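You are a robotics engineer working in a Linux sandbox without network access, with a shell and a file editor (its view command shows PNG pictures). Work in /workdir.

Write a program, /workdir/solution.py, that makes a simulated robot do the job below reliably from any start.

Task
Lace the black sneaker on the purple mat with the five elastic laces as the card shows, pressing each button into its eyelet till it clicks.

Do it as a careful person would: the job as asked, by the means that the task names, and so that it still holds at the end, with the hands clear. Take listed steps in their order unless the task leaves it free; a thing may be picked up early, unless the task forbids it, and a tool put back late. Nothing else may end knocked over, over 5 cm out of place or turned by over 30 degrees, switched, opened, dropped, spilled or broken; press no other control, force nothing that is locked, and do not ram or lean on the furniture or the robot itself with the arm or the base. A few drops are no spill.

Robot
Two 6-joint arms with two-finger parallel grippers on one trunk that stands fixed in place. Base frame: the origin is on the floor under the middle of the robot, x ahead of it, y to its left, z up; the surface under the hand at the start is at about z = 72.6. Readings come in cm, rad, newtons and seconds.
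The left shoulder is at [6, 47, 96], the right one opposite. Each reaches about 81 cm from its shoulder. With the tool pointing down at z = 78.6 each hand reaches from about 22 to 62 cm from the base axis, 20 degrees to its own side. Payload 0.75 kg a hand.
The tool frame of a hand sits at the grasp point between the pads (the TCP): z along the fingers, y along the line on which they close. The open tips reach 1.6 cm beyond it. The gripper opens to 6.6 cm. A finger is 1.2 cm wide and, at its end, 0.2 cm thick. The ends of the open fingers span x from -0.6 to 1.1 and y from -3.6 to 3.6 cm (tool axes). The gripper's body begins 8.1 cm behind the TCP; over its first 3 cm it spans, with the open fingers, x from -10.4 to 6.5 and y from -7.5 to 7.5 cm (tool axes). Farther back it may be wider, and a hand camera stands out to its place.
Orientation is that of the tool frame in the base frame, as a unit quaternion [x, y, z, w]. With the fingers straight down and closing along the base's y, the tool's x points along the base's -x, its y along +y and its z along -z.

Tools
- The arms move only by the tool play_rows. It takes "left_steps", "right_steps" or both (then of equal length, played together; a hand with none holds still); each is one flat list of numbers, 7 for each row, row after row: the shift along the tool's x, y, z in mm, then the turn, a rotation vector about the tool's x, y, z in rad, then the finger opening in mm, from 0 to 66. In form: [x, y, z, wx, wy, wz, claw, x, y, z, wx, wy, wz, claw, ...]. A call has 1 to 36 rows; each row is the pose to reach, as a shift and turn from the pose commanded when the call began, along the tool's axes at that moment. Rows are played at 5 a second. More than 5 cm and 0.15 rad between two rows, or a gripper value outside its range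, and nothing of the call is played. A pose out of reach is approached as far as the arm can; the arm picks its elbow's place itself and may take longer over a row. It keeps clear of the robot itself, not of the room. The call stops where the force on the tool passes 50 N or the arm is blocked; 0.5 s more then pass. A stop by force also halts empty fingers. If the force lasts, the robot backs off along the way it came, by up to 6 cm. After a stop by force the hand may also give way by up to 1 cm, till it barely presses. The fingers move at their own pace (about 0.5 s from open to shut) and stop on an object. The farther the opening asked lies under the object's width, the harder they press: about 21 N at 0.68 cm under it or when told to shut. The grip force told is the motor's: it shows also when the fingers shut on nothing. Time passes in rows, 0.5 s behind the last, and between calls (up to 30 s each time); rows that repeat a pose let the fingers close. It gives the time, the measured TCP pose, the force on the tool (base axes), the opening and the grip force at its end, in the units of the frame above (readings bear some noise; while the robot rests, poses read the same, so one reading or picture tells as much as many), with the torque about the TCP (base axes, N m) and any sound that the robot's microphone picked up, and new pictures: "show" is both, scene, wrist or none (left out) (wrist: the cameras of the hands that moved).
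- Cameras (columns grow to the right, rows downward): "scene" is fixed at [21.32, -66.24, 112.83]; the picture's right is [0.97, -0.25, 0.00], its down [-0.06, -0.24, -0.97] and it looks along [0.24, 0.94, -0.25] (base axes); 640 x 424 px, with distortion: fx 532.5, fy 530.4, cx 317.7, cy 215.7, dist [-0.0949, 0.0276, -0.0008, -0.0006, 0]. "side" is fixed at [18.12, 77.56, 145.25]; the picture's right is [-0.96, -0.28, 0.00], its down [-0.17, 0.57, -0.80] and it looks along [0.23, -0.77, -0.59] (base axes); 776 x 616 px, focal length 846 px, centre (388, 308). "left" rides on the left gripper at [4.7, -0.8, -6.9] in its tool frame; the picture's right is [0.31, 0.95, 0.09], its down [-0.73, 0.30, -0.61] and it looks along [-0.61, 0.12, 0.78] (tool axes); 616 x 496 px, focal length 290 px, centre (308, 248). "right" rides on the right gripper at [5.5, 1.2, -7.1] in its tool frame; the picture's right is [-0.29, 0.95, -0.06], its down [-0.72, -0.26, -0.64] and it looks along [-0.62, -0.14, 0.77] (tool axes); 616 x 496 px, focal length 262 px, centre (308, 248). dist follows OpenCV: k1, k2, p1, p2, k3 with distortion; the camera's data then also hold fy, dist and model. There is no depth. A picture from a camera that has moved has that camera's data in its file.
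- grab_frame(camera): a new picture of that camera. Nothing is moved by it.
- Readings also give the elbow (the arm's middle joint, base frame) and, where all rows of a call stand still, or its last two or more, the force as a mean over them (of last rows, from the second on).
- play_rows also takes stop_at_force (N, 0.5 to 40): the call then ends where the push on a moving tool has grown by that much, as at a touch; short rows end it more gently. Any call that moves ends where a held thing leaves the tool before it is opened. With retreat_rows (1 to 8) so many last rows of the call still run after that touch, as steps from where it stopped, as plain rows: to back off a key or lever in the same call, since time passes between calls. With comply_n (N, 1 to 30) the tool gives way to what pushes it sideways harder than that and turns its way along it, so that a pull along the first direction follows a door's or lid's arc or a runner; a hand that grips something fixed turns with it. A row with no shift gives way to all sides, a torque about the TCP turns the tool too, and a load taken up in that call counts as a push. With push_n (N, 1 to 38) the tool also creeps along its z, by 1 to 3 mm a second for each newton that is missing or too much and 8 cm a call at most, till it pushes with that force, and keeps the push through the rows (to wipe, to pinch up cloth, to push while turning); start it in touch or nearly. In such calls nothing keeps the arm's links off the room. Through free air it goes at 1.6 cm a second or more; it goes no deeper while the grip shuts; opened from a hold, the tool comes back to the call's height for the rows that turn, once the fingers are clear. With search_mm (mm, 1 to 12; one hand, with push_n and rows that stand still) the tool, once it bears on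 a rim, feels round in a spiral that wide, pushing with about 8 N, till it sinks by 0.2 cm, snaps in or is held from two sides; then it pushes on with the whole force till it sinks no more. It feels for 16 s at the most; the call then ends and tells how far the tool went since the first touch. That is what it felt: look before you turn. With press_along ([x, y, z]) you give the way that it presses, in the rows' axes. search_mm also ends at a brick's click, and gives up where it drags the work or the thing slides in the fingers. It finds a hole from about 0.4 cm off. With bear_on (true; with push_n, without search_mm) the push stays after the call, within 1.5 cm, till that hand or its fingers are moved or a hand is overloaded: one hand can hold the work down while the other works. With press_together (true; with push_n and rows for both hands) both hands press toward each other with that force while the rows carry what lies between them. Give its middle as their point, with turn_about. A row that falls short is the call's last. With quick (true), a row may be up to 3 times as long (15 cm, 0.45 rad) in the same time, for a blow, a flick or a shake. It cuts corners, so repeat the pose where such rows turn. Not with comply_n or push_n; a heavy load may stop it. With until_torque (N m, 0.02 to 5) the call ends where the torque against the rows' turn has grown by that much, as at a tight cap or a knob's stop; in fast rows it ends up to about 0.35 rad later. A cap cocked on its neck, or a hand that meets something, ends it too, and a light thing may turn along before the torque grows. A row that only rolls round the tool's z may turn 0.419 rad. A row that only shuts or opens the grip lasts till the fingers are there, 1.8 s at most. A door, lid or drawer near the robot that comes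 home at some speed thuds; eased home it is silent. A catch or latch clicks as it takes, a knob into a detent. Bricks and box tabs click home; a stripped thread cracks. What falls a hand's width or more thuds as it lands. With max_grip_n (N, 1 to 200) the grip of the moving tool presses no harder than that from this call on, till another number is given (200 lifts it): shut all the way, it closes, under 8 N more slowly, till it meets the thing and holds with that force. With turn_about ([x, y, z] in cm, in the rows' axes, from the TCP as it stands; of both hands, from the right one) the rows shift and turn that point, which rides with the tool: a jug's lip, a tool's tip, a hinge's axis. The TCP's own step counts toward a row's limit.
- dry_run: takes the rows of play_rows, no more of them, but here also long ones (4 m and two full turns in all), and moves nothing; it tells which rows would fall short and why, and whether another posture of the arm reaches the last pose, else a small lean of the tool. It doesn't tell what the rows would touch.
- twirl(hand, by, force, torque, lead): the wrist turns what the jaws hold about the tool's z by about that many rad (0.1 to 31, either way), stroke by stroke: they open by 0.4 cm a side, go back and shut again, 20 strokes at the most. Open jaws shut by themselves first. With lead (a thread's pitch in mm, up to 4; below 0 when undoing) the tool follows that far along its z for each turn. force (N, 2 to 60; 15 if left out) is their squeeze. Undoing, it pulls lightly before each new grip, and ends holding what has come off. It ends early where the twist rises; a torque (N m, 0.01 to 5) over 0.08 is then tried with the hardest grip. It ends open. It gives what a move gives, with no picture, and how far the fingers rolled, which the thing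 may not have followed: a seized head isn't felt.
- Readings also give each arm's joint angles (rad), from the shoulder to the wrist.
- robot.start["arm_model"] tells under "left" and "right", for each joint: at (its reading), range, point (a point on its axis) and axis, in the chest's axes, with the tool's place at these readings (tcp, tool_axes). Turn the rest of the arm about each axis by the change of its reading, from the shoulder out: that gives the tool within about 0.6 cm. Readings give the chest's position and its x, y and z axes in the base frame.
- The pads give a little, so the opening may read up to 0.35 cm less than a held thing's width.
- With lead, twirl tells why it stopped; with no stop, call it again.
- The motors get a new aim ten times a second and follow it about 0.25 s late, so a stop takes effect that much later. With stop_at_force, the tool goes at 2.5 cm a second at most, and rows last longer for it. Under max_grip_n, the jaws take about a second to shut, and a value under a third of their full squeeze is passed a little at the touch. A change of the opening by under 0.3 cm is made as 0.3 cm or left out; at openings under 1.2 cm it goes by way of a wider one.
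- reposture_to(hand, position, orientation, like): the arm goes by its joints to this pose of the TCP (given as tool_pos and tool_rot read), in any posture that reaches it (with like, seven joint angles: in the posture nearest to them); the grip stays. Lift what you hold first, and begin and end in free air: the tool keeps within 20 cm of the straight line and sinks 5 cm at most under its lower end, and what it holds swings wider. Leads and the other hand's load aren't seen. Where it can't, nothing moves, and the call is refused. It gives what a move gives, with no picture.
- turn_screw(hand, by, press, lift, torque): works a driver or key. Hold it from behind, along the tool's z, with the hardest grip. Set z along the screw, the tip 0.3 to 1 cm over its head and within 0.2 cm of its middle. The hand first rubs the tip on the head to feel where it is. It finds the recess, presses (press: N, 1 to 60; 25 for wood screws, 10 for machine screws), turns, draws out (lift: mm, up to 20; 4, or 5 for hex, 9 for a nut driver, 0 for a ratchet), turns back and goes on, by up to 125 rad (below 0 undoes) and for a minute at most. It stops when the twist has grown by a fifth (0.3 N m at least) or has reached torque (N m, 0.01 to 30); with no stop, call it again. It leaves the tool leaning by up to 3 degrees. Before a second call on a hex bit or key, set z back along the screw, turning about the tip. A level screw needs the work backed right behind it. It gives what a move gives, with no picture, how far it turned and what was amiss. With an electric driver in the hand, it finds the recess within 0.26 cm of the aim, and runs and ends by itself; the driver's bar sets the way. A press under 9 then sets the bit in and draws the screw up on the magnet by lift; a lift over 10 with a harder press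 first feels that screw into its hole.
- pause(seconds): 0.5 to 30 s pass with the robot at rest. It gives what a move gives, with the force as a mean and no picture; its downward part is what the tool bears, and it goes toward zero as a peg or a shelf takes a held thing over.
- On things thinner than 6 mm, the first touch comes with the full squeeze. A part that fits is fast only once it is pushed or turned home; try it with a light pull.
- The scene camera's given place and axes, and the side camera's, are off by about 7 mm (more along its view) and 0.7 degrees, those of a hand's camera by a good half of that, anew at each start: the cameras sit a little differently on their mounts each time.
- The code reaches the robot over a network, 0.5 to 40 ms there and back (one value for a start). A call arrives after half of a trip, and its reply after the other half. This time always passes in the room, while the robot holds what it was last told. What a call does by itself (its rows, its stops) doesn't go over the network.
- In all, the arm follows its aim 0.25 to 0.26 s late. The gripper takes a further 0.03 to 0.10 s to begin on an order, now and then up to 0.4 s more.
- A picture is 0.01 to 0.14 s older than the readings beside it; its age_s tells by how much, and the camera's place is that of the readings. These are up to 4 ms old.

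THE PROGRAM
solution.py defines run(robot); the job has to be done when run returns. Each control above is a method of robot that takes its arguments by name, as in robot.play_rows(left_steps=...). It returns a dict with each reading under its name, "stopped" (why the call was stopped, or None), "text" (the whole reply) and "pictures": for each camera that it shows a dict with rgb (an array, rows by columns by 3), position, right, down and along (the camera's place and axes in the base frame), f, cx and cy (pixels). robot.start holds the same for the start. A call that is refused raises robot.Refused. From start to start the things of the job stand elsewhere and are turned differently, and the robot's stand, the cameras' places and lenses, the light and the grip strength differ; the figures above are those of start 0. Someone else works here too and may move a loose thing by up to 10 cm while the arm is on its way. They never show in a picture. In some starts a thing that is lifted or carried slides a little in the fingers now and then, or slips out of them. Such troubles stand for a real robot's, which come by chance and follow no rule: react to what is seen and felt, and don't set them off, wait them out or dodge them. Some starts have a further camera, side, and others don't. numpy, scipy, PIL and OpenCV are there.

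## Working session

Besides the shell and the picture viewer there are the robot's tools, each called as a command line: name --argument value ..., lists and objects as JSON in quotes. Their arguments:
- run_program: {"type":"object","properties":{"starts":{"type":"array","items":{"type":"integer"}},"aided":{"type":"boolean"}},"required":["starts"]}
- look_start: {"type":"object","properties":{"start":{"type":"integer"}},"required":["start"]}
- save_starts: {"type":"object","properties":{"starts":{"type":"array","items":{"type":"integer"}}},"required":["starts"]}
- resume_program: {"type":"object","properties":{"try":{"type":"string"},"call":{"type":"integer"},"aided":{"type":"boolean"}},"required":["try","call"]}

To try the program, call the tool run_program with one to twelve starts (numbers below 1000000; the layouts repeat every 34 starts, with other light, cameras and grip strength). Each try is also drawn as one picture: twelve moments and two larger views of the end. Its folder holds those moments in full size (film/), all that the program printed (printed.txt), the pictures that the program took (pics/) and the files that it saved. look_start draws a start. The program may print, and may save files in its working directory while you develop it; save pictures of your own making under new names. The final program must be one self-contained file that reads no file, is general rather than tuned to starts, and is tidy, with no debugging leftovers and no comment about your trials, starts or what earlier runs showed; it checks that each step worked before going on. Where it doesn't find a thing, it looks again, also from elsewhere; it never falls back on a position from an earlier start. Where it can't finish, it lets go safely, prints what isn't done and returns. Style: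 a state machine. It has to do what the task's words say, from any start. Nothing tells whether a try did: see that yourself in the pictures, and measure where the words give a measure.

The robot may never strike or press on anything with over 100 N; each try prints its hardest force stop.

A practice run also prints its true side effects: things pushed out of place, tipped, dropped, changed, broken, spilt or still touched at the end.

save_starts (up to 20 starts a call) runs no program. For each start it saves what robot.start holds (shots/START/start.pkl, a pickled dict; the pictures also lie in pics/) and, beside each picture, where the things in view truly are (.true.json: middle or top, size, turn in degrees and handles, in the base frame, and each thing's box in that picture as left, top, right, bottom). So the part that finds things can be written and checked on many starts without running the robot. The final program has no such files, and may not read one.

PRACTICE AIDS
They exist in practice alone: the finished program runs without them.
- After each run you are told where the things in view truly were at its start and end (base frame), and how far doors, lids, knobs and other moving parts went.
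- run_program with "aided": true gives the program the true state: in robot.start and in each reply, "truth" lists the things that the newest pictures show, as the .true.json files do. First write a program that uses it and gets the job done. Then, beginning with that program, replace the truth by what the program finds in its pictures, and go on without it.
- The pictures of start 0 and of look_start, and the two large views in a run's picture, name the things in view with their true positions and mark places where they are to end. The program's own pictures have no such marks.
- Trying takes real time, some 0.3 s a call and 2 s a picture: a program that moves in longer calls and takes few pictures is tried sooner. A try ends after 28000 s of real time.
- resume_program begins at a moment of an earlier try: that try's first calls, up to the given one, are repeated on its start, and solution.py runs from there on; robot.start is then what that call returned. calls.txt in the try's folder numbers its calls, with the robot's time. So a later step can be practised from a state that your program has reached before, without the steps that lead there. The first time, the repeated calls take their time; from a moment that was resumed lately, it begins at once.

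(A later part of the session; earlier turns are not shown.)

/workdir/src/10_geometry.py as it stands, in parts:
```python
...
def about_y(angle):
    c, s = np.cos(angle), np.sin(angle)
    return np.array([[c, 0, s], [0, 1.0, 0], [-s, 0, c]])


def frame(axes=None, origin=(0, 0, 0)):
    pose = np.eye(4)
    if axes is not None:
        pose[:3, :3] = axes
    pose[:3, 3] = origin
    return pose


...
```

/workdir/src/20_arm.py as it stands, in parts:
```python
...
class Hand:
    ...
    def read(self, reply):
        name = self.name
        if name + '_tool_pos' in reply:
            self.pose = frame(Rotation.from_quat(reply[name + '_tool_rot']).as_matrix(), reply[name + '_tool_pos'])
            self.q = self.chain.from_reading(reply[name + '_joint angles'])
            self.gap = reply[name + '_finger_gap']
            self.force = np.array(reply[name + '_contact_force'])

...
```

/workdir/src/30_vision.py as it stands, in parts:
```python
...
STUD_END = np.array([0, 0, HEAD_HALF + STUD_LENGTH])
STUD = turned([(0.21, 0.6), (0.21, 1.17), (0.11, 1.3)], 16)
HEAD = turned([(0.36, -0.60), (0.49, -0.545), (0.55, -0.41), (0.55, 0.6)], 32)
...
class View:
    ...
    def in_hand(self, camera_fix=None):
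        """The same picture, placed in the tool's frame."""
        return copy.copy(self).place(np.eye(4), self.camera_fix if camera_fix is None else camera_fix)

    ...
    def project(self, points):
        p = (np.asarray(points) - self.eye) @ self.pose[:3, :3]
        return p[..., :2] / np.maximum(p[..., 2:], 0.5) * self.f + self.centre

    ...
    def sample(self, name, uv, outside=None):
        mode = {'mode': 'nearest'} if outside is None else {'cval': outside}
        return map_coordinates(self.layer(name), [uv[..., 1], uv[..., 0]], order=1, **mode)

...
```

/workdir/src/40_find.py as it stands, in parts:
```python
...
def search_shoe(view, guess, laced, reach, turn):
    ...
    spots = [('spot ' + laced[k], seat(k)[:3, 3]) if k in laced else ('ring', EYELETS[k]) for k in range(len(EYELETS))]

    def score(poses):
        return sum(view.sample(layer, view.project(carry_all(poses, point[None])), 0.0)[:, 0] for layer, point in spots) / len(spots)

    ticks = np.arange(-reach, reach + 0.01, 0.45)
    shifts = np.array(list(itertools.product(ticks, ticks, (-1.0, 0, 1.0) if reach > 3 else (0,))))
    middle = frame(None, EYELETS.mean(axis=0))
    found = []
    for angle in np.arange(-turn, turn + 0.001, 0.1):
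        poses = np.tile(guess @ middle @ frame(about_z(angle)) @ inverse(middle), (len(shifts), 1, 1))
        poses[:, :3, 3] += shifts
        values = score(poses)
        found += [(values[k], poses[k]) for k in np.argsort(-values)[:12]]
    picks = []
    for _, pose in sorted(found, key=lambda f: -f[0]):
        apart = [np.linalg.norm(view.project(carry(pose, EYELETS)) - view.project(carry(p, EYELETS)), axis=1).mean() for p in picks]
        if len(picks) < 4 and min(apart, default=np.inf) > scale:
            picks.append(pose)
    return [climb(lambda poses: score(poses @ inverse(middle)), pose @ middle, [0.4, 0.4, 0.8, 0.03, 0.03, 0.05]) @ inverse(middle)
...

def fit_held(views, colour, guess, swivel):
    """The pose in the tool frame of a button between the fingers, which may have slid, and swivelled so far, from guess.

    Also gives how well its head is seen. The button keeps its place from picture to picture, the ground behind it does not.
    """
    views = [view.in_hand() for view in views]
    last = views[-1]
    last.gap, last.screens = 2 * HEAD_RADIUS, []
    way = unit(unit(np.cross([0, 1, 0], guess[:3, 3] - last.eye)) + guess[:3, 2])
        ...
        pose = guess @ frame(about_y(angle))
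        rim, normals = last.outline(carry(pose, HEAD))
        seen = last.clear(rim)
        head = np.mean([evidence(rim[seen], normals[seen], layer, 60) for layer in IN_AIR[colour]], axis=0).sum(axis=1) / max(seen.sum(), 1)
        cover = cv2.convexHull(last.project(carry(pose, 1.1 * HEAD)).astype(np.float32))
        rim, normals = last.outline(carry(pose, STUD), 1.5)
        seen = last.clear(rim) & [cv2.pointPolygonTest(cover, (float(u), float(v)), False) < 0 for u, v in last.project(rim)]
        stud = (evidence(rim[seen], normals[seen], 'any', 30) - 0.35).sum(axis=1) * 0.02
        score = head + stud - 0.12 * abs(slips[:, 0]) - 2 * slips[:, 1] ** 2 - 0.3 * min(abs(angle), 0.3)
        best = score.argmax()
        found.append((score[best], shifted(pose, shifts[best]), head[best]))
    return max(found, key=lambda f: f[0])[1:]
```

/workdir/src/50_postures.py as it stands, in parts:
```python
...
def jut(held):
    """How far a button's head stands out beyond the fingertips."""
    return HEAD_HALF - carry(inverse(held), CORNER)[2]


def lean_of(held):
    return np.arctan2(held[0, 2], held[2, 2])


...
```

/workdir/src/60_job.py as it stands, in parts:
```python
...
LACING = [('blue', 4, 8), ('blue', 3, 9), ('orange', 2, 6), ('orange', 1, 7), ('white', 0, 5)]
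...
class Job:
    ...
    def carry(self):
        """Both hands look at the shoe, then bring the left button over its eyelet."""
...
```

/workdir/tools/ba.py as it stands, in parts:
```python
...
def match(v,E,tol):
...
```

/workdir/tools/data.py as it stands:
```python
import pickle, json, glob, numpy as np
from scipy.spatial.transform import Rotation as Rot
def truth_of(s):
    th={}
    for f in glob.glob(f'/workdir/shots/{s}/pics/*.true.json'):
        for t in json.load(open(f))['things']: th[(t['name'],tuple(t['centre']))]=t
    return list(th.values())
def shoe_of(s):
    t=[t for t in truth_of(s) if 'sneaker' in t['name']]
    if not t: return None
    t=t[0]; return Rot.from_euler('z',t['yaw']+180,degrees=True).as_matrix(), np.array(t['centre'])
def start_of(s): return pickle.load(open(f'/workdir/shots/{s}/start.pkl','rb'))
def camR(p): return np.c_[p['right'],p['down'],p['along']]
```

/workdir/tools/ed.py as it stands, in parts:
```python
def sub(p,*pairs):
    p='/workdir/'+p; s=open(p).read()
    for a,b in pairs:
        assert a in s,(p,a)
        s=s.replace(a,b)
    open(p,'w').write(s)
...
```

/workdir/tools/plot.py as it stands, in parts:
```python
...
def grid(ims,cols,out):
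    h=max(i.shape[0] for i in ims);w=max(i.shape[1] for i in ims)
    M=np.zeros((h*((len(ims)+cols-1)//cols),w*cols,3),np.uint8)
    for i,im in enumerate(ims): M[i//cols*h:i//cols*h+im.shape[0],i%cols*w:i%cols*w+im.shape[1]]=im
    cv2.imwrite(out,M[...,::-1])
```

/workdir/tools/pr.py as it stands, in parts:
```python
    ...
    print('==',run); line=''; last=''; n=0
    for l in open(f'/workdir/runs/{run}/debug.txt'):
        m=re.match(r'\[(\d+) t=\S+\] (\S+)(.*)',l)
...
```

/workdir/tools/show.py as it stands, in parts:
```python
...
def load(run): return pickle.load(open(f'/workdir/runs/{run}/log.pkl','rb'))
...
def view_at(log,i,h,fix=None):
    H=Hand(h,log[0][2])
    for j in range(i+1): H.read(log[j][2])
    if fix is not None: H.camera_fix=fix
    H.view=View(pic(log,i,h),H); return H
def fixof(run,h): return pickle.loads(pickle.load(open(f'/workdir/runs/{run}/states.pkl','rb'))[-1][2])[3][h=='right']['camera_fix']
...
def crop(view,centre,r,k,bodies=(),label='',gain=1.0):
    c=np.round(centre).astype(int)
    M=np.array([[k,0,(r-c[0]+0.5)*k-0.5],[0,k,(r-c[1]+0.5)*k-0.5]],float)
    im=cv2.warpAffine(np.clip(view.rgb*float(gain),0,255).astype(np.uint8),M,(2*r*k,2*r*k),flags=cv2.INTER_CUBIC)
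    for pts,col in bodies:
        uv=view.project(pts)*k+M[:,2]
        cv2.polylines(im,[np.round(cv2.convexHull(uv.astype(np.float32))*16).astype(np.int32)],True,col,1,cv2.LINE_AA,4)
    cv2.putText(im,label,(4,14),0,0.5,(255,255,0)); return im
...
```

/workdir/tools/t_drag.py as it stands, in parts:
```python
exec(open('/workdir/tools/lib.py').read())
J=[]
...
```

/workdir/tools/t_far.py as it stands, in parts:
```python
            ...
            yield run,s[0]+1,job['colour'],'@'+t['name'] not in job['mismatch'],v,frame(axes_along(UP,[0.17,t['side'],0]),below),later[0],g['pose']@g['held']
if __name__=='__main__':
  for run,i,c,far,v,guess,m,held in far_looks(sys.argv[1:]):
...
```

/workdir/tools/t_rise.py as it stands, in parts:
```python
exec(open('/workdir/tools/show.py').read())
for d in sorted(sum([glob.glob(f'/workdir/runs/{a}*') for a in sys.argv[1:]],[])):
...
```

```bash
cd /workdir && cat > tools/t_astray.py <<'E'
"""pushes that ended without click: the tips, lifts and the place where it clicked later"""
import re,sys,glob,numpy as np
def nums(s): return [float(x) for x in re.findall(r'-?\d+\.?\d*(?:e-?\d+)?',s)]
for d in sorted(sum([glob.glob(f'/workdir/runs/{b}_*') for b in sys.argv[1:]],[])):
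    L=open(d+'/debug.txt').read().split('\n'); tries=[]; cur=None
    for l in L:
        m=re.match(r'\[(\d+) t=[\d.]+\] (.*)',l)
        if not m: continue
        n,t=int(m[1]),m[2]
        if t.startswith('touch'): touch=nums(t)
        if t.startswith('push'):
            v=nums(t)
            if v[0]==2: cur=dict(n=n,p=[],l=[],t=touch); tries.append(cur)
            cur['p'].append(v)
        if t.startswith('lift'): cur['l'].append(nums(t)[1])
        if t.startswith('CLICK') or t.startswith('STATE give_up'):
            if len(tries)>1 or 'give' in t:
                print(d[-12:],t)
                for c in tries:
                    P=c['p']; 
                    print('   ',c['n'],'touch',c['t'][2:5],' '.join(f"{int(p[0])}:({p[1]:.2f},{p[2]:.2f},{p[3]:.2f})".replace('0.','.') for p in (P if len(P)<4 else P[:2]+P[-1:])),'jut',P[0][-2],P[-1][-2],'lifts',len(c['l']))
            tries=[]
E
python3 tools/t_astray.py 033 035
```

```text
033_start118 CLICK 9 1
    95 touch [0.22, -0.08, -0.16] 2:(.09,-.06,.06) 6:(-.00,-.05,.14) 14:(-.03,-.02,.16) jut 0.348 0.324 lifts 2
    107 touch [0.1, -0.09, -0.18] 2:(.02,-.04,.04) 6:(-.08,-.05,.11) 30:(-.14,.01,.65) jut 0.283 0.283 lifts 0
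033_start120 CLICK 9 1
    89 touch [0.17, -0.09, -0.17] 2:(.29,.03,.01) 6:(.29,.02,.09) jut 0.155 0.108 lifts 1
    97 touch [0.23, -0.08, -0.17] 2:(.12,.06,.05) 6:(.17,-.05,.44) 10:(.18,-.05,.71) jut 0.143 0.143 lifts 0
033_start121 CLICK 1 2
    203 touch [0.29, 0.17, -0.17] 2:(.20,.07,-.02) 6:(.26,.18,.24) jut 0.252 0.252 lifts 2
    211 touch [0.3, 0.08, -0.2] 2:(.08,-.09,-.21) 6:(.09,-.09,-.19) 14:(-.02,-.12,-.12) jut 0.276 0.252 lifts 2
    226 touch [0.34, 0.1, -0.19] 2:(.10,.02,-.15) 6:(-.00,-.02,-.09) 10:(.19,.14,.37) jut 0.3 0.252 lifts 0
033_start121 CLICK 0 1
    271 touch [0.31, 0.19, -0.23] 2:(.08,.05,.00) 6:(-.02,-.06,.07) 14:(-.08,-.10,.10) jut 0.373 0.349 lifts 1
    284 touch [0.22, 0.18, -0.27] 2:(.07,.11,-.06) 6:(.03,.07,.08) 14:(-.09,.09,.64) jut 0.335 0.287 lifts 0
033_start122 CLICK 4 1
    36 touch [0.08, -0.12, -0.2] 2:(-.09,.26,-.06) 6:(-.03,.29,.05) jut 0.227 0.227 lifts 1
    43 touch [0.13, -0.04, -0.18] 2:(-.09,-.07,-.06) 6:(.00,-.04,.16) 14:(-.01,-.02,.65) jut 0.22 0.196 lifts 0
033_start122 CLICK 9 1
    111 touch [0.19, -0.06, -0.18] 2:(.15,-.07,-.00) 6:(.02,-.08,.11) 14:(-.04,-.07,.18) jut 0.066 0.042 lifts 1
    120 touch [0.21, -0.08, -0.16] 2:(.12,.03,-.07) 6:(-.05,-.06,.08) 30:(-.03,.01,.55) jut 0.042 0.017 lifts 0
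033_start122 CLICK 5 1
    302 touch [0.13, 0.08, -0.24] 2:(.03,.03,-.20) 6:(-.02,.07,-.08) 14:(-.03,.06,-.05) jut 0.179 0.179 lifts 2
    312 touch [0.2, 0.03, -0.2] 2:(.11,-.02,-.15) 6:(-.01,.01,.05) 22:(.14,.01,.55) jut 0.179 0.227 lifts 0
033_start123 CLICK 8 1
    48 touch [0.29, -0.09, -0.19] 2:(.07,.03,-.01) 6:(-.13,-.02,.20) 14:(-.11,-.03,.25) jut 0.047 0.023 lifts 2
    57 touch [0.25, -0.08, -0.15] 2:(.14,.06,-.05) 6:(.01,-.02,.15) 30:(-.16,-.02,.73) jut 0.047 0.023 lifts 0
033_start123 CLICK 9 1
    115 touch [0.18, -0.02, -0.23] 2:(.11,-.08,-.06) 6:(.13,-.15,.07) 22:(-.05,-.09,.21) jut 0.128 0.031 lifts 2
    126 touch [0.24, 0.03, -0.22] 2:(.14,-.04,.02) 6:(.07,-.07,.17) 34:(-.02,-.11,.65) jut 0.032 -0.042 lifts 0
033_start123 CLICK 7 1
    235 touch [0.13, 0.11, -0.23] 2:(.14,.24,.03) 6:(.10,.06,.25) 14:(.06,.07,.29) jut 0.142 0.045 lifts 2
    245 touch [0.16, 0.16, -0.17] 2:(.13,.07,.01) 6:(.04,.04,.15) 26:(.02,-.06,.77) jut 0.094 0.07 lifts 0
033_start123 CLICK 0 0
    282 touch [0.05, 0.1, -0.11] 2:(-.15,-.23,.09) 6:(-.09,-.10,.24) 18:(-.33,-.26,.45) jut 0.166 0.19 lifts 4
    291 touch [0.05, 0.1, -0.11] 2:(-.34,-.25,.47) 6:(-.40,-.27,.50) 26:(-.44,-.28,.78) jut 0.166 0.142 lifts 0
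033_start124 CLICK 8 2
    42 touch [0.14, -0.1, -0.06] 2:(.19,.02,-.00) 6:(.12,-.02,.05) 14:(.02,-.07,.09) jut 0.229 0.181 lifts 2
    51 touch [0.28, -0.22, -0.21] 2:(.18,-.13,-.02) 6:(.12,-.20,.02) jut 0.205 0.157 lifts 2
    58 touch [0.23, -0.18, -0.18] 2:(.02,.04,.04) 6:(-.02,-.02,.12) 34:(-.08,.16,.77) jut 0.188 0.14 lifts 0
033_start124 CLICK 0 2
    250 touch [0.16, 0.02, -0.21] 2:(.20,.07,-.16) 6:(.10,.02,-.17) 14:(.02,-.02,-.13) jut -0.253 -0.179 lifts 1
    260 touch [0.5, 0.11, -0.26] 2:(.34,.22,-.11) jut -0.203 -0.203 lifts 1
    266 touch [0.48, 0.1, -0.16] 2:(.10,-.01,.11) 6:(.21,.05,.39) 14:(.15,-.04,.87) jut -0.172 -0.246 lifts 0
033_start125 CLICK 6 1
    142 touch [0.13, 0.11, -0.16] 2:(-.20,.02,-.08) 6:(-.21,.02,-.05) 14:(-.18,.06,-.01) jut 0.109 0.085 lifts 1
    154 touch [0.15, 0.07, -0.12] 2:(-.01,-.17,.00) 6:(.04,-.01,.21) 10:(.07,-.02,.60) jut 0.085 0.085 lifts 0
033_start126 CLICK 8 2
    50 touch [0.2, -0.16, -0.13] 2:(.08,-.06,.01) 6:(.06,-.06,.00) 14:(.05,-.08,-.00) jut 0.333 0.333 lifts 2
    65 touch [0.26, -0.21, -0.07] 2:(.08,-.05,.02) 6:(.07,-.06,.01) 14:(.06,-.03,.02) jut 0.334 0.334 lifts 2
    78 touch [0.27, -0.2, -0.13] 2:(.04,.01,.06) 6:(-.09,.07,.20) 22:(-.06,.12,.71) jut 0.309 0.285 lifts 0
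033_start126 CLICK 9 1
    133 touch [0.23, -0.03, -0.19] 2:(.21,.03,-.10) 6:(.18,-.02,.04) 14:(.16,-.01,.01) jut 0.363 0.339 lifts 2
    143 touch [0.11, -0.08, -0.15] 2:(-.03,.06,-.01) 6:(-.09,-.01,.09) 26:(-.07,-.03,.69) jut 0.339 0.363 lifts 0
033_start127 STATE give_up
    97 touch [0.23, 0.01, -0.17] 2:(-.07,-.10,-.09) 6:(-.02,-.09,-.00) 42:(-.15,-.04,.53) jut 0.225 0.202 lifts 2
033_start135 CLICK 8 2
    47 touch [0.19, -0.11, -0.17] 2:(.11,.07,-.07) 6:(.08,-.04,.04) 14:(.07,.01,.06) jut 0.167 0.167 lifts 2
    56 touch [0.25, -0.17, -0.19] 2:(.23,.02,-.08) 6:(.10,-.04,.01) 14:(.12,-.07,-.02) jut 0.167 0.167 lifts 2
    66 touch [0.26, -0.06, -0.18] 2:(.02,-.07,-.03) 6:(-.06,.02,.11) 22:(-.11,.15,.65) jut 0.167 0.167 lifts 0
033_start135 CLICK 9 1
    114 touch [0.21, -0.07, -0.22] 2:(.21,-.13,.02) 6:(.03,-.02,.09) 14:(.01,-.01,.09) jut 0.375 0.375 lifts 2
    125 touch [0.23, -0.1, -0.15] 2:(-.00,.10,-.07) 6:(-.04,-.07,.09) 18:(-.09,-.04,.67) jut 0.399 0.351 lifts 0
033_start171 CLICK 5 stamp
    246 touch [0.14, 0.04, -0.23] 2:(-.04,.10,-.14) 6:(-.19,.06,.02) 10:(-.24,.04,.20) jut 0.329 0.237 lifts 4
    253 touch [0.14, 0.04, -0.23] 2:(-.30,.00,.08) 6:(-.34,.05,.13) 18:(-.45,.01,.47) jut 0.214 0.029 lifts 0
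035_start205 CLICK 8 2
    44 touch [0.13, -0.21, -0.14] 2:(.19,.03,.00) 6:(.10,.01,.04) 14:(.10,.02,.07) jut 0.394 0.37 lifts 2
    57 touch [0.21, -0.18, -0.12] 2:(.04,.02,.01) 6:(.09,-.12,.01) 14:(.05,-.03,.04) jut 0.358 0.358 lifts 2
    68 touch [0.03, -0.18, -0.15] 2:(-.10,-.07,.02) 6:(-.10,.06,.15) 14:(-.03,.06,.23) jut 0.358 0.333 lifts 4
    76 touch [0.03, -0.18, -0.15] 2:(-.04,.05,.21) 6:(-.05,.01,.18) 26:(-.03,.13,.69) jut 0.333 0.333 lifts 0
035_start205 CLICK 6 2
    186 touch [0.17, 0.1, -0.2] 2:(.03,-.38,-.09) jut 0.159 0.159 lifts 2
    192 touch [0.25, 0.16, -0.28] 2:(-.09,-.27,-.07) 6:(-.07,-.26,.11) jut 0.138 0.162 lifts 2
    200 touch [0.15, 0.07, -0.15] 2:(-.06,-.16,-.07) 6:(.00,-.06,.16) 22:(-.04,-.01,.62) jut 0.162 0.138 lifts 0
035_start205 CLICK 5 1
    303 touch [0.13, 0.02, -0.22] 2:(-.07,.08,-.13) 6:(-.07,.05,-.11) 14:(-.09,.07,-.09) jut 0.229 0.205 lifts 1
    311 touch [0.15, 0.01, -0.21] 2:(.08,.02,-.03) 6:(.22,.05,.18) 18:(.12,.04,.59) jut 0.229 0.181 lifts 0
035_start207 CLICK 8 1
    53 touch [0.27, -0.06, -0.14] 2:(.15,.00,-.07) 6:(.11,.03,-.02) 14:(.01,.08,.01) jut 0.308 0.284 lifts 2
    64 touch [0.2, 0.01, -0.15] 2:(.03,-.13,-.06) 6:(.01,-.11,-.04) 18:(.22,-.16,.59) jut 0.285 0.093 lifts 4
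    73 touch [0.2, 0.01, -0.15] 2:(.30,-.11,.42) 6:(.30,-.13,.53) jut 0.045 0.045 lifts 0
035_start207 CLICK 9 1
    135 touch [0.12, -0.06, -0.16] 2:(-.10,-.02,-.01) 6:(-.29,.04,.02) jut 0.416 0.416 lifts 1
    142 touch [0.23, -0.09, -0.16] 2:(.16,.02,.00) 6:(-.02,-.06,.17) 18:(.02,-.07,.67) jut 0.39 0.39 lifts 0
035_start208 STATE give_up
    234 touch [0.32, 0.03, -0.25] 2:(.27,.06,-.15) 6:(.38,-.02,.20) jut 0.11 0.039 lifts 4
    248 touch [0.11, 0.09, -0.23] 2:(-.33,.11,-.11) jut -0.292 -0.292 lifts 2
035_start210 CLICK 9 stamp
    98 touch [0.26, -0.05, -0.18] 2:(.18,.13,.04) 6:(.04,.05,.11) 14:(.00,.06,.11) jut 0.298 0.321 lifts 2
    107 touch [0.24, 0.0, -0.25] 2:(.19,-.10,-.01) 6:(.13,-.11,.08) 18:(-.17,-.01,.26) jut 0.285 0.165 lifts 1
    122 touch [0.14, -0.1, -0.17] 2:(.06,-.13,-.01) 6:(.08,-.32,.17) jut 0.067 0.092 lifts 2
    132 touch [0.24, -0.03, -0.29] 2:(.00,.01,-.20) 6:(.12,-.10,.06) 14:(.09,-.09,.09) jut 0.082 0.082 lifts 2
    146 touch [0.2, -0.12, -0.17] 2:(.14,.01,.01) 6:(.10,-.09,.11) 26:(.07,-.05,.49) jut 0.033 -0.09 lifts 4
    157 touch [0.2, -0.12, -0.17] 2:(.10,-.02,.46) 6:(.08,-.02,.46) 42:(.14,-.02,.57) jut -0.09 -0.09 lifts 0
035_start210 CLICK 6 1
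    230 touch [0.15, 0.15, -0.14] 2:(-.09,-.23,-.04) 6:(-.09,-.19,.01) 14:(-.13,-.19,.06) jut 0.279 0.302 lifts 2
    242 touch [0.17, 0.07, -0.24] 2:(.09,.02,-.07) 6:(.03,.03,.15) 22:(-.01,-.04,.68) jut 0.279 0.302 lifts 0
035_start211 CLICK 8 3
    44 touch [0.21, -0.2, -0.17] 2:(.33,-.10,-.02) jut 0.228 0.228 lifts 2
    51 touch [0.33, -0.13, -0.27] 2:(.08,.08,-.15) 6:(.12,.02,.06) 14:(.07,.03,.09) jut 0.253 0.228 lifts 2
    64 touch [0.21, -0.25, -0.16] 2:(-.01,-.14,-.04) 6:(-.06,-.07,.06) 14:(-.04,-.14,.01) jut 0.253 0.277 lifts 3
    77 touch [0.26, -0.04, -0.21] 2:(-.03,.10,.04) 6:(-.07,.10,.24) 22:(-.07,.15,.70) jut 0.242 0.218 lifts 0
035_start211 CLICK 9 1
    130 touch [0.01, -0.06, -0.11] 2:(-.01,.19,-.01) 6:(-.03,.07,.07) 14:(-.02,.07,.09) jut 0.242 0.195 lifts 2
    144 touch [0.03, 0.05, -0.06] 2:(-.06,-.17,.12) 6:(-.13,-.04,.26) 26:(-.19,.03,.78) jut 0.155 0.203 lifts 0
035_start212 CLICK 8 2
    48 touch [0.08, -0.15, -0.13] 2:(.12,.01,-.07) 6:(.04,-.01,.08) 14:(.05,-.02,.05) jut 0.129 0.129 lifts 2
    59 touch [0.2, -0.09, -0.09] 2:(.08,-.07,-.05) 6:(.08,-.12,-.02) 14:(.07,-.07,-.02) jut 0.129 0.129 lifts 3
    73 touch [0.15, -0.11, -0.21] 2:(-.08,-.05,-.05) 6:(-.03,-.02,.09) 26:(-.09,.13,.55) jut 0.129 0.081 lifts 0
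035_start212 CLICK 3 1
    117 touch [0.17, -0.2, -0.07] 2:(-.00,-.25,.06) 6:(-.04,-.21,.16) 14:(-.03,-.18,.18) jut 0.29 0.266 lifts 1
    126 touch [0.15, -0.06, -0.16] 2:(.04,.09,-.01) 6:(-.02,.07,.14) 26:(.02,-.01,.65) jut 0.242 0.242 lifts 0
035_start212 CLICK 7 1
    259 touch [0.23, 0.06, -0.19] 2:(.09,-.12,.08) 6:(.12,-.13,.17) 14:(.11,-.14,.15) jut 0.223 0.198 lifts 2
    269 touch [0.16, 0.17, -0.19] 2:(.03,.14,.03) 6:(-.05,.05,.18) 22:(-.02,-.05,.71) jut 0.174 0.198 lifts 0
035_start226 CLICK 9 1
    100 touch [0.19, -0.02, -0.14] 2:(.08,-.31,-.08) jut 0.293 0.293 lifts 2
    108 touch [0.06, -0.02, -0.05] 2:(-.03,-.10,.06) 6:(-.07,.01,.25) 18:(-.03,.00,.74) jut 0.316 0.293 lifts 0
035_start229 CLICK 8 0
    44 touch [0.12, -0.14, -0.21] 2:(-.07,-.01,-.04) 6:(.03,.04,.15) 14:(.03,-.02,.19) jut 0.169 0.169 lifts 4
    52 touch [0.12, -0.14, -0.21] 2:(.03,.07,.29) 6:(.04,.07,.30) 30:(.02,.07,.73) jut 0.169 0.192 lifts 0
```

```bash
cd /workdir && cat tools/lib.py tools/dbg.py; cat > tools/t_jut.py <<'E'
"""range of the tracked jut and lean for each grasp"""
import re,sys,glob,numpy as np
exec(open('/workdir/tools/lib.py').read())
def nums(s): return [float(x) for x in re.findall(r'-?\d+\.?\d*(?:e-?\d+)?',s)]
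for d in sorted(sum([glob.glob(f'/workdir/runs/{b}_*') for b in sys.argv[1:]],[])):
    G=[]; cur={}; clicks=0; hand=None
    for l in open(d+'/debug.txt').read().split('\n'):
        m=re.match(r'\[(\d+) t=[\d.]+\] +(.*)',l)
        if not m: continue
        n,t=int(m[1]),m[2]; w=t.split()
        if t.startswith('CLICK'): clicks+=1
        if t.startswith('grasped'): cur[w[1]]=dict(h=w[1],c=LACING[min(4,clicks//2)][0],n=n,v=[]); G.append(cur[w[1]])
        if t.startswith('held'):
            v=nums(t); H=frame(about_y(np.radians(v[4])),v[1:4]); cur[w[1]]['v'].append((n,jut(H),v[4],v[-1]))
    for g in G:
        v=np.array(g['v'])
        if np.ptp(v[:,1])>0.17 or np.ptp(v[:,2])>9 or v[:,1].min()<0.0:
            print(d[-12:],g['h'],g['c'],' '.join(f'{int(a)}:{b:.2f}/{c:.0f}/{s:.1f}' for a,b,c,s in v[:14]).replace('0.','.'))
E
python3 tools/t_jut.py 031 032 033 035
```

```text
import sys,time,os,re; sys.path.insert(0,'/workdir/tools')
from data import *
exec(''.join(open(f).read() for f in sorted(glob.glob('/workdir/src/[1-9]*.py'))))
np.set_printoptions(precision=3,suppress=True,linewidth=170)
note=lambda *a:None


# ---- debugging aids (not part of the final program)
import pickle as _pickle, traceback as _traceback
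def _slim(rep):
    rep = dict(rep)
    rep['pictures'] = {k: {**p, 'rgb': cv2.imencode('.jpg', np.ascontiguousarray(p['rgb'][..., ::-1]), [cv2.IMWRITE_JPEG_QUALITY, 93, cv2.IMWRITE_JPEG_SAMPLING_FACTOR, cv2.IMWRITE_JPEG_SAMPLING_FACTOR_444])[1]} for k, p in (rep.get('pictures') or {}).items()}
    return rep
class Spy:
    def __init__(self, robot):
        self._r = robot; self.start = robot.start; self.Refused = robot.Refused; self.log = [('start', {}, _slim(robot.start))]
        self.f = open('debug.txt', 'w'); self.truth = robot.start.get('truth'); self.time = robot.start.get('time_s'); self.states = []
    def __getattr__(self, name):
        def call(**kw):
            rep = getattr(self._r, name)(**kw)
            self.log.append((name, kw, _slim(rep)))
            if isinstance(rep, dict) and rep.get('truth'): self.truth = rep['truth']
            if isinstance(rep, dict) and 'time_s' in rep: self.time = rep['time_s']
            return rep
        return call
    def note(self, *a):
        if a[0] == 'STATE': self.states.append((len(self.log) - 1, a[1], _snapshot(JOB)))
        with np.printoptions(precision=2, suppress=True, linewidth=200):
            print(f'[{len(self.log)-1} t={self.time}]', *[round(x, 3) if isinstance(x, float) else x for x in a], file=self.f, flush=True)
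    def save(self):
        _pickle.dump(self.log, open('log.pkl', 'wb')); _pickle.dump(self.states, open('states.pkl', 'wb'))
RESUME = None
def _convert(x, f):
    if isinstance(x, dict): return {_convert(k, f): _convert(v, f) for k, v in x.items()}
    if isinstance(x, (list, tuple, set)): return type(x)(_convert(v, f) for v in x)
    return f(x)
def _snapshot(job):
    plain = lambda o, skip: _convert({k: v for k, v in vars(o).items() if k not in skip}, lambda x: '@' + x.name if isinstance(x, Hand) else x)
    return _pickle.dumps((job.first, plain(job, ('rig', 'first', 'calibrate')), plain(job.rig, ('robot',)), [plain(h, ('chain', 'view', 'sightings')) for h in job.rig.hands]))
_init = Job.__init__
def _init_job(job, robot):
    global JOB
    JOB = job
    if RESUME:
        first, attrs, rig, hands = _pickle.loads(RESUME[1]); robot.start = {**first, **robot.start}; robot.log[0] = ('start', {}, _slim(robot.start))
    job.first = {k: v for k, v in robot.start.items() if k not in ('pictures', 'truth', 'text')}
    _init(job, robot)
    if RESUME:
        for o, d in zip((job, job.rig, *job.rig.hands), (attrs, rig, *hands)):
            vars(o).update(_convert(d, lambda x: getattr(job.rig, x[1:]) if isinstance(x, str) and x[:1] == '@' else x))
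        for h in job.rig.hands: job.rig.look(h)
        job.calibrate = getattr(job, RESUME[0])
Job.__init__ = _init_job
def truth_near(hand):
    B = [t for t in (SPY.truth or []) if 'button' in t['name']]
    if not B: return ''
    t = min(B, key=lambda t: np.linalg.norm(np.array(t['centre']) - carry(hand.pose, NIP)))
    return t['centre'], t['tilt']
experiment = run
def run(robot):
    global note, SPY
    SPY = spy = Spy(robot); note = spy.note
    try:
        experiment(spy)
    except Exception:
        note(_traceback.format_exc()); print(_traceback.format_exc()[-600:])
    finally:
        spy.save()
/031_start75 left blue 11:-.06/21/.4 23:-.06/21/.5
/031_start75 right blue 20:.23/28/.5 23:.26/28/.6 38:.26/28/.6 39:.22/31/.6 40:.19/31/.6 51:.22/31/.5 52:.19/31/.5 53:.25/31/.4 54:.25/31/.4 64:.03/31/.4 65:.01/40/.3 66:.01/40/.4 74:-.02/40/.4 75:-.02/40/.4
/031_start75 left orange 246:.29/22/.2 257:.32/22/.4 258:.30/24/.5 259:.32/24/.5 260:.32/24/.5 261:.32/33/.5 269:-.12/33/.3 270:-.02/33/.4 271:.01/33/.4 277:.03/33/.4 278:.03/33/.4 279:.01/33/.4 294:.03/33/.3 295:.01/33/.4
/031_start77 right blue 89:-.02/21/.6 92:-.02/21/.6
/031_start94 right blue 21:.12/21/.5 24:.12/21/.4 25:.09/27/.5 26:.08/27/.5 39:.09/27/.5 40:.12/27/.4 41:.08/27/.4 42:.01/30/.4 48:.04/30/.3 49:.03/33/.3 50:.03/33/.3 59:-.07/33/.4 60:-.11/36/.3 61:-.15/38/.3
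/031_start94 right blue 131:.21/21/.5 134:.39/21/.5 135:.33/27/.5 136:.33/27/.5 145:.36/27/.5 146:.36/27/.5 147:.36/27/.5 148:.30/27/.4 160:.23/27/.3 161:.19/36/.3 162:.19/36/.4 168:.21/36/.4 169:.16/36/.4 170:.19/36/.4
/031_start94 right orange 258:.15/21/.6 261:.33/21/.5 262:.31/30/.5 263:.31/30/.5 278:.29/30/.5 279:.29/30/.5 280:.29/30/.5 281:.29/30/.5
/031_start99 right orange 172:.16/22/.6 175:.14/22/.7 176:.11/27/.7 177:.08/27/.6 192:.08/27/.7 193:.11/27/.6 194:.11/27/.6 195:.13/33/.6
/031_start99 left orange 234:.21/21/.4 246:.42/21/.7 247:.43/21/.5 248:.57/24/.5 249:.55/24/.6 250:.57/24/.6
/031_start99 right white 293:.26/21/.5 296:.47/21/.8 297:.40/27/.8 298:.40/27/.8 314:.40/27/.8 315:.44/27/.8 316:.37/27/.7 317:.41/27/.6
032_start137 left orange 109:.31/21/.4 121:.28/21/.7 122:.27/24/.8 123:.20/33/.7 124:.17/33/.7 125:.20/33/.6
032_start144 left blue 11:.01/22/.4 23:-.02/22/.5
032_start148 left blue 72:.20/21/.4 84:.43/21/.5 85:.46/21/.5 86:.43/21/.5 87:.41/21/.5 88:.41/21/.5 97:.41/21/.5 98:.41/21/.5 99:.41/21/.5
033_start121 right blue 69:-.12/21/.5 72:-.14/21/.6
033_start122 right blue 84:.13/21/.5 87:.10/21/.5 88:.06/33/.5 89:.04/33/.5 103:.06/33/.5 104:.06/33/.5 105:.04/33/.4 106:.04/33/.4 115:.07/33/.4 116:.07/33/.4 117:.04/33/.4
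033_start122 right orange 165:.18/21/.6 168:.18/21/.7 169:.16/27/.7 170:.16/27/.7 185:.13/33/.7 186:.10/33/.7 187:.13/33/.7 188:.13/33/.6
033_start123 right blue 22:.13/21/.5 25:.11/21/.5 26:.02/33/.5 27:.02/33/.5 40:.05/33/.5 41:.02/33/.5 42:.02/33/.5 43:.02/33/.4 53:.05/33/.4 54:.02/33/.4 55:.05/33/.5
033_start123 right blue 90:.21/22/.5 93:.16/22/.4 94:.12/30/.4 95:.16/30/.5 107:.10/33/.5 108:.15/33/.4 109:.10/33/.4 110:.10/33/.4 122:.03/33/.4 123:-.02/39/.3 124:.03/39/.3
033_start123 right orange 158:.21/22/.6 161:.18/22/.7 162:.16/27/.7 163:.14/33/.7 180:.11/33/.6 181:.14/33/.6 182:.14/33/.6 183:.14/33/.6
033_start124 left white 228:.13/21/.3 241:.13/21/.4 242:-.20/44/.6 243:-.20/44/.6 244:-.23/44/.5 245:-.20/44/.5 254:-.20/44/.5 255:-.20/44/.5 256:-.20/44/.5 261:-.20/44/.4 262:-.17/39/.5 263:-.19/39/.5
033_start125 right white 227:.06/21/.6 230:.05/21/.7 231:-.01/24/.6 232:.03/24/.7
033_start126 left orange 213:-.05/21/.3 224:.04/21/.5
033_start171 left blue 11:.22/21/.5 23:.48/21/.6 24:.49/21/.5 25:.49/21/.5 26:.52/21/.4 27:.48/21/.4
033_start171 left blue 66:.14/23/.4 77:.37/23/.6 78:.35/23/.4 79:.49/23/.4 80:.51/23/.5 81:.49/23/.5
033_start171 left orange 117:.03/21/.4 130:.08/21/.6 131:-.02/33/.6 132:-.02/33/.6 133:-.04/33/.6 134:-.02/33/.6
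035_start207 left blue 87:.42/36/.4 98:.66/36/.5
035_start207 right blue 95:.39/21/.5 98:.39/21/.5 112:.34/30/.4 113:.39/30/.3 114:.39/30/.4 128:.39/30/.4 129:.42/30/.4 130:.39/30/.4 131:.44/30/.4 137:.44/30/.3 138:.41/35/.4 139:.39/35/.3
035_start208 right white 208:.13/22/.4 211:.11/22/.5 212:.09/22/.6 213:.11/22/.7 226:.09/22/.8 227:.09/22/.7 228:.11/22/.7 229:.11/22/.6 239:.11/22/.5 240:.07/27/.6 241:.05/27/.6 250:-.75/27/.5 251:-1.14/22/.7 252:-1.15/13/.5
035_start210 right blue 73:.33/21/.6 76:.33/21/.6 77:.31/21/.6 78:.29/24/.6 92:.32/24/.6 93:.29/24/.6 94:.32/24/.5 95:.32/24/.6 103:.28/24/.5 104:.28/27/.5 105:.31/27/.5 112:.12/27/.5 113:.12/36/.5 114:.10/38/.5
035_start212 right orange 219:-.09/22/.6 222:-.12/22/.6
035_start226 left white 219:-.01/21/.4 231:-.06/21/.6
```

```bash
cd /workdir && cat > tools/t_white.py <<'E'
"""t_white.py run hand colour first last: track the held button anew, as the program does, and draw it"""
exec(open('/workdir/tools/show.py').read())
def nums(s): return [float(x) for x in re.findall(r'-?\d+\.?\d*(?:e-?\d+)?',s)]
def events(run):
    """grasps: (hand, colour, call, pose, [(call, kind, swivel)])"""
    G=[]; cur={}; clicks=0; last=None; state=None; pushed=False
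    for l in open(f'/workdir/runs/{run}/debug.txt').read().split('\n'):
        m=re.match(r'\[(\d+) t=[\d.]+\] +(.*)',l)
        if not m: continue
        n,t=int(m[1]),m[2]; w=t.split()
        if w[0]=='STATE': state=w[1]; pushed=False
        if w[0]=='CLICK': clicks+=1
        if w[0]=='shoe' and w[1] in('left','right'): last=w[1]
        if w[0]=='grasped':
            v=nums(t); cur[w[1]]=(w[1],LACING[min(4,clicks//2)][0],n,frame(about_y(np.radians(v[5])),v[1:4]),[]); G.append(cur[w[1]])
        if w[0]=='held': cur[w[1]][4].append((n,'held',0 if state=='press' and not pushed else 0.4))
        if w[0].startswith('push'): pushed=True; cur[last][4].append((n,w[0],0))
    return G
def replay(run,g,log=None,fit=None):
    log=log or load(run); h,colour,n0,held,ev=g; fix=fixof(run,h); S=[]; out=[]; fit=fit or fit_held; tmp=None
    for i,(n,kind,sw) in enumerate(ev):
        v=view_at(log,n,h,fix).view
        if kind=='held':
            S=S[-2:]+[v]; f,s=fit(S,colour,held,sw*(len(S)>1))
            if s>0.25: held=f
            if n==n0: S=[]
            out.append((n,kind,held,s,v))
        else:
            if kind=='push2': tmp=held; juts=[jut(held)]
            f,s=fit([v],colour,tmp,0); tmp=f if s>0.3 else tmp; juts.append(jut(tmp)); S=[]
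            out.append((n,kind,tmp,s,v))
            if (i+1==len(ev) or ev[i+1][1] in('held','push2')) and np.median(juts[:4])-juts[-1]>0.06: held=tmp
    return out
def draw(out,cols=6,r=60,k=2,name='a'):
    ims=[]
    for n,kind,held,s,v in out:
        u=v.in_hand(); ims.append(crop(u,u.project([0.4,0,1.6]),r,k,[(carry(held,HEAD),(0,255,0)),(carry(held,STUD),(255,0,255))],f'{n} {jut(held):.2f} {np.degrees(lean_of(held)):.0f} s{s:.2f}',1.3))
    grid(ims,cols,f'/workdir/view/{name}.png')
if __name__=='__main__':
    O=[]
    for a in sys.argv[1:]:
        run,n0,calls=a.split(':'); g=[g for g in events(run) if g[2]==int(n0)][0]
        O+=[o for o in replay(run,g) if o[0] in map(int,calls.split(','))]
    draw(O,5)
E
python3 tools/t_white.py 033_start124:228:241,242,245,250,256 035_start208:208:229,235,241,248,250 031_start75:246:260,261,269,271,279
```

```text
(no output)
```

View /workdir/view/a.png

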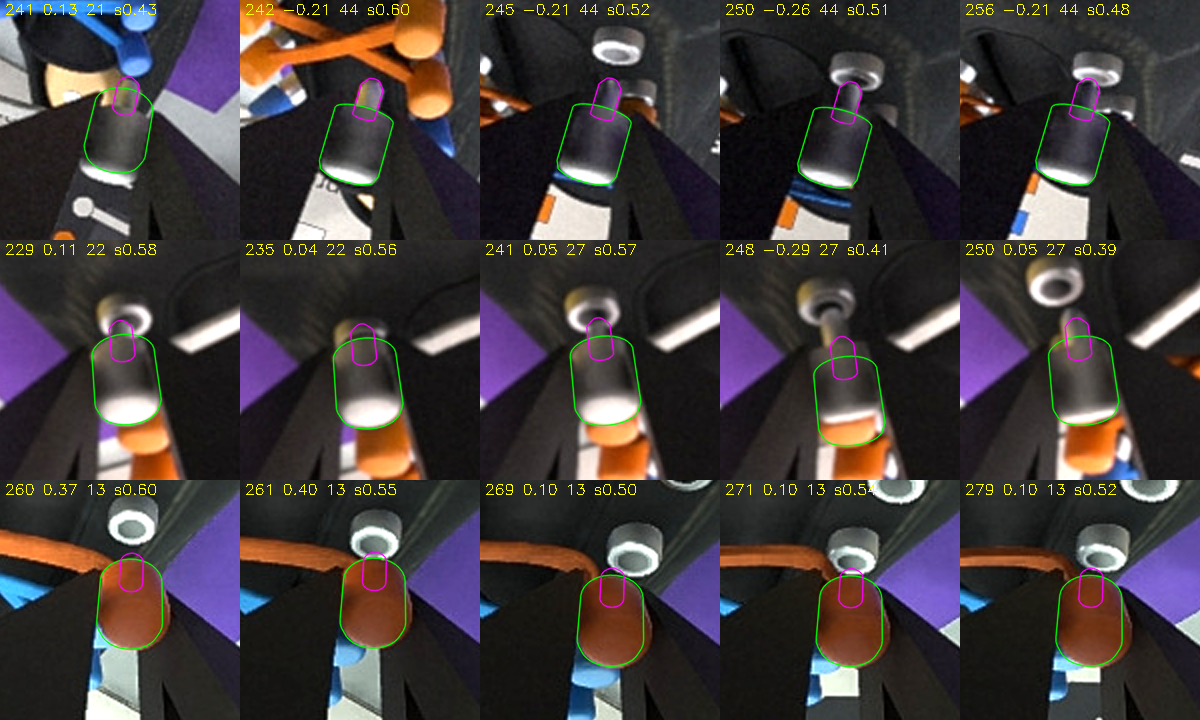

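```bash
cd /workdir && cat tools/ed.py; cat > /tmp/e.py <<'E'
exec(open('/workdir/tools/ed.py').read())
sub(F,("""    found = []
    for angle in np.arange(-swivel, swivel + 0.001, 0.05):
        pose = guess @ frame(about_y(angle))
""","""    inner = last.project(carry(guess, 0.8 * HEAD[::3]) + shifts[:, None])
    foreign = sum(np.clip(last.sample(tint, inner) / 30 - 1, 0, 1).mean(axis=1) for tint in ('blue', 'orange') if tint != colour)
    found = []
    for angle in np.arange(-swivel, swivel + 0.001, 0.05):
        pose = guess @ frame(about_y(angle))
        sunk = np.maximum(-0.15 - jut(pose) - shifts @ pose[:3, 2], 0)
"""),
("score = head + stud - 0.12","score = head + stud - foreign - 1.5 * sunk - 0.12"))
E
cp src/40_find.py /tmp/40_old.py; python3 /tmp/e.py
cat > tools/t_white2.py <<'E'
import sys; runs=sys.argv[1:]; __name__='x'
exec(open('/workdir/tools/t_white.py').read())
new=fit_held
src=open('/tmp/40_old.py').read(); exec(src[src.index('def fit_held'):]); old=fit_held
import multiprocessing as mp
def one(run):
    log=load(run); out=[]
    for g in events(run):
        A,B=replay(run,g,log,old),replay(run,g,log,new)
        d=[(a[0],a[1],round(jut(a[2]),2),round(jut(b[2]),2),round(np.degrees(lean_of(a[2]))),round(np.degrees(lean_of(b[2])))) for a,b in zip(A,B) if np.linalg.norm(carry(a[2],STUD_END)-carry(b[2],STUD_END))>0.07]
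        out.append((run,g[0],g[1],g[2],len(A),d))
    return out
R=[os.path.basename(d) for b in runs for d in sorted(glob.glob(f'/workdir/runs/{b}*'))]
n=0
for r in R:
    for o in one(r):
        n+=o[4]
        if o[5]: print(*o[:4],' '.join(f'{a}:{c}>{d}/{e}>{f}' for a,b,c,d,e,f in o[5][:8]),len(o[5]),flush=True)
print(n)
E
nproc; (timeout 560 python3 tools/t_white2.py 035 > /tmp/w35.txt 2>&1 &  timeout 560 python3 tools/t_white2.py 033 > /tmp/w33.txt 2>&1 & timeout 560 python3 tools/t_white2.py 032 > /tmp/w32.txt 2>&1; wait); cat /tmp/w3?.txt
```

```text
def sub(p,*pairs):
    p='/workdir/'+p; s=open(p).read()
    for a,b in pairs:
        assert a in s,(p,a)
        s=s.replace(a,b)
    open(p,'w').write(s)
def span(p,a,b,new):
    p='/workdir/'+p; s=open(p).read(); i=s.index(a); j=s.index(b,i); open(p,'w').write(s[:i]+new+s[j:])
G,A,V,F,P,J=['src/%s.py'%n for n in ('10_geometry','20_arm','30_vision','40_find','50_postures','60_job')]
2
1612
033_start124 left white 228 241:0.13>-0.1/21>21 263:-0.2>-0.17/39>36 266:-0.17>-0.14/39>36 267:-0.17>-0.17/39>36 4
1556
035_start208 right white 208 248:-0.29>0.24/27>27 265:-0.32>-0.13/62>50 266:-0.3>-0.18/62>50 267:-0.4>-0.31/62>50 4
1604
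```

```bash
cd /workdir && python3 tools/t_white.py 033_start124:228:241,242,263,266,267 035_start208:208:229,235,241,248,250,251,252,264,265,267
```

```text
(no output)
```

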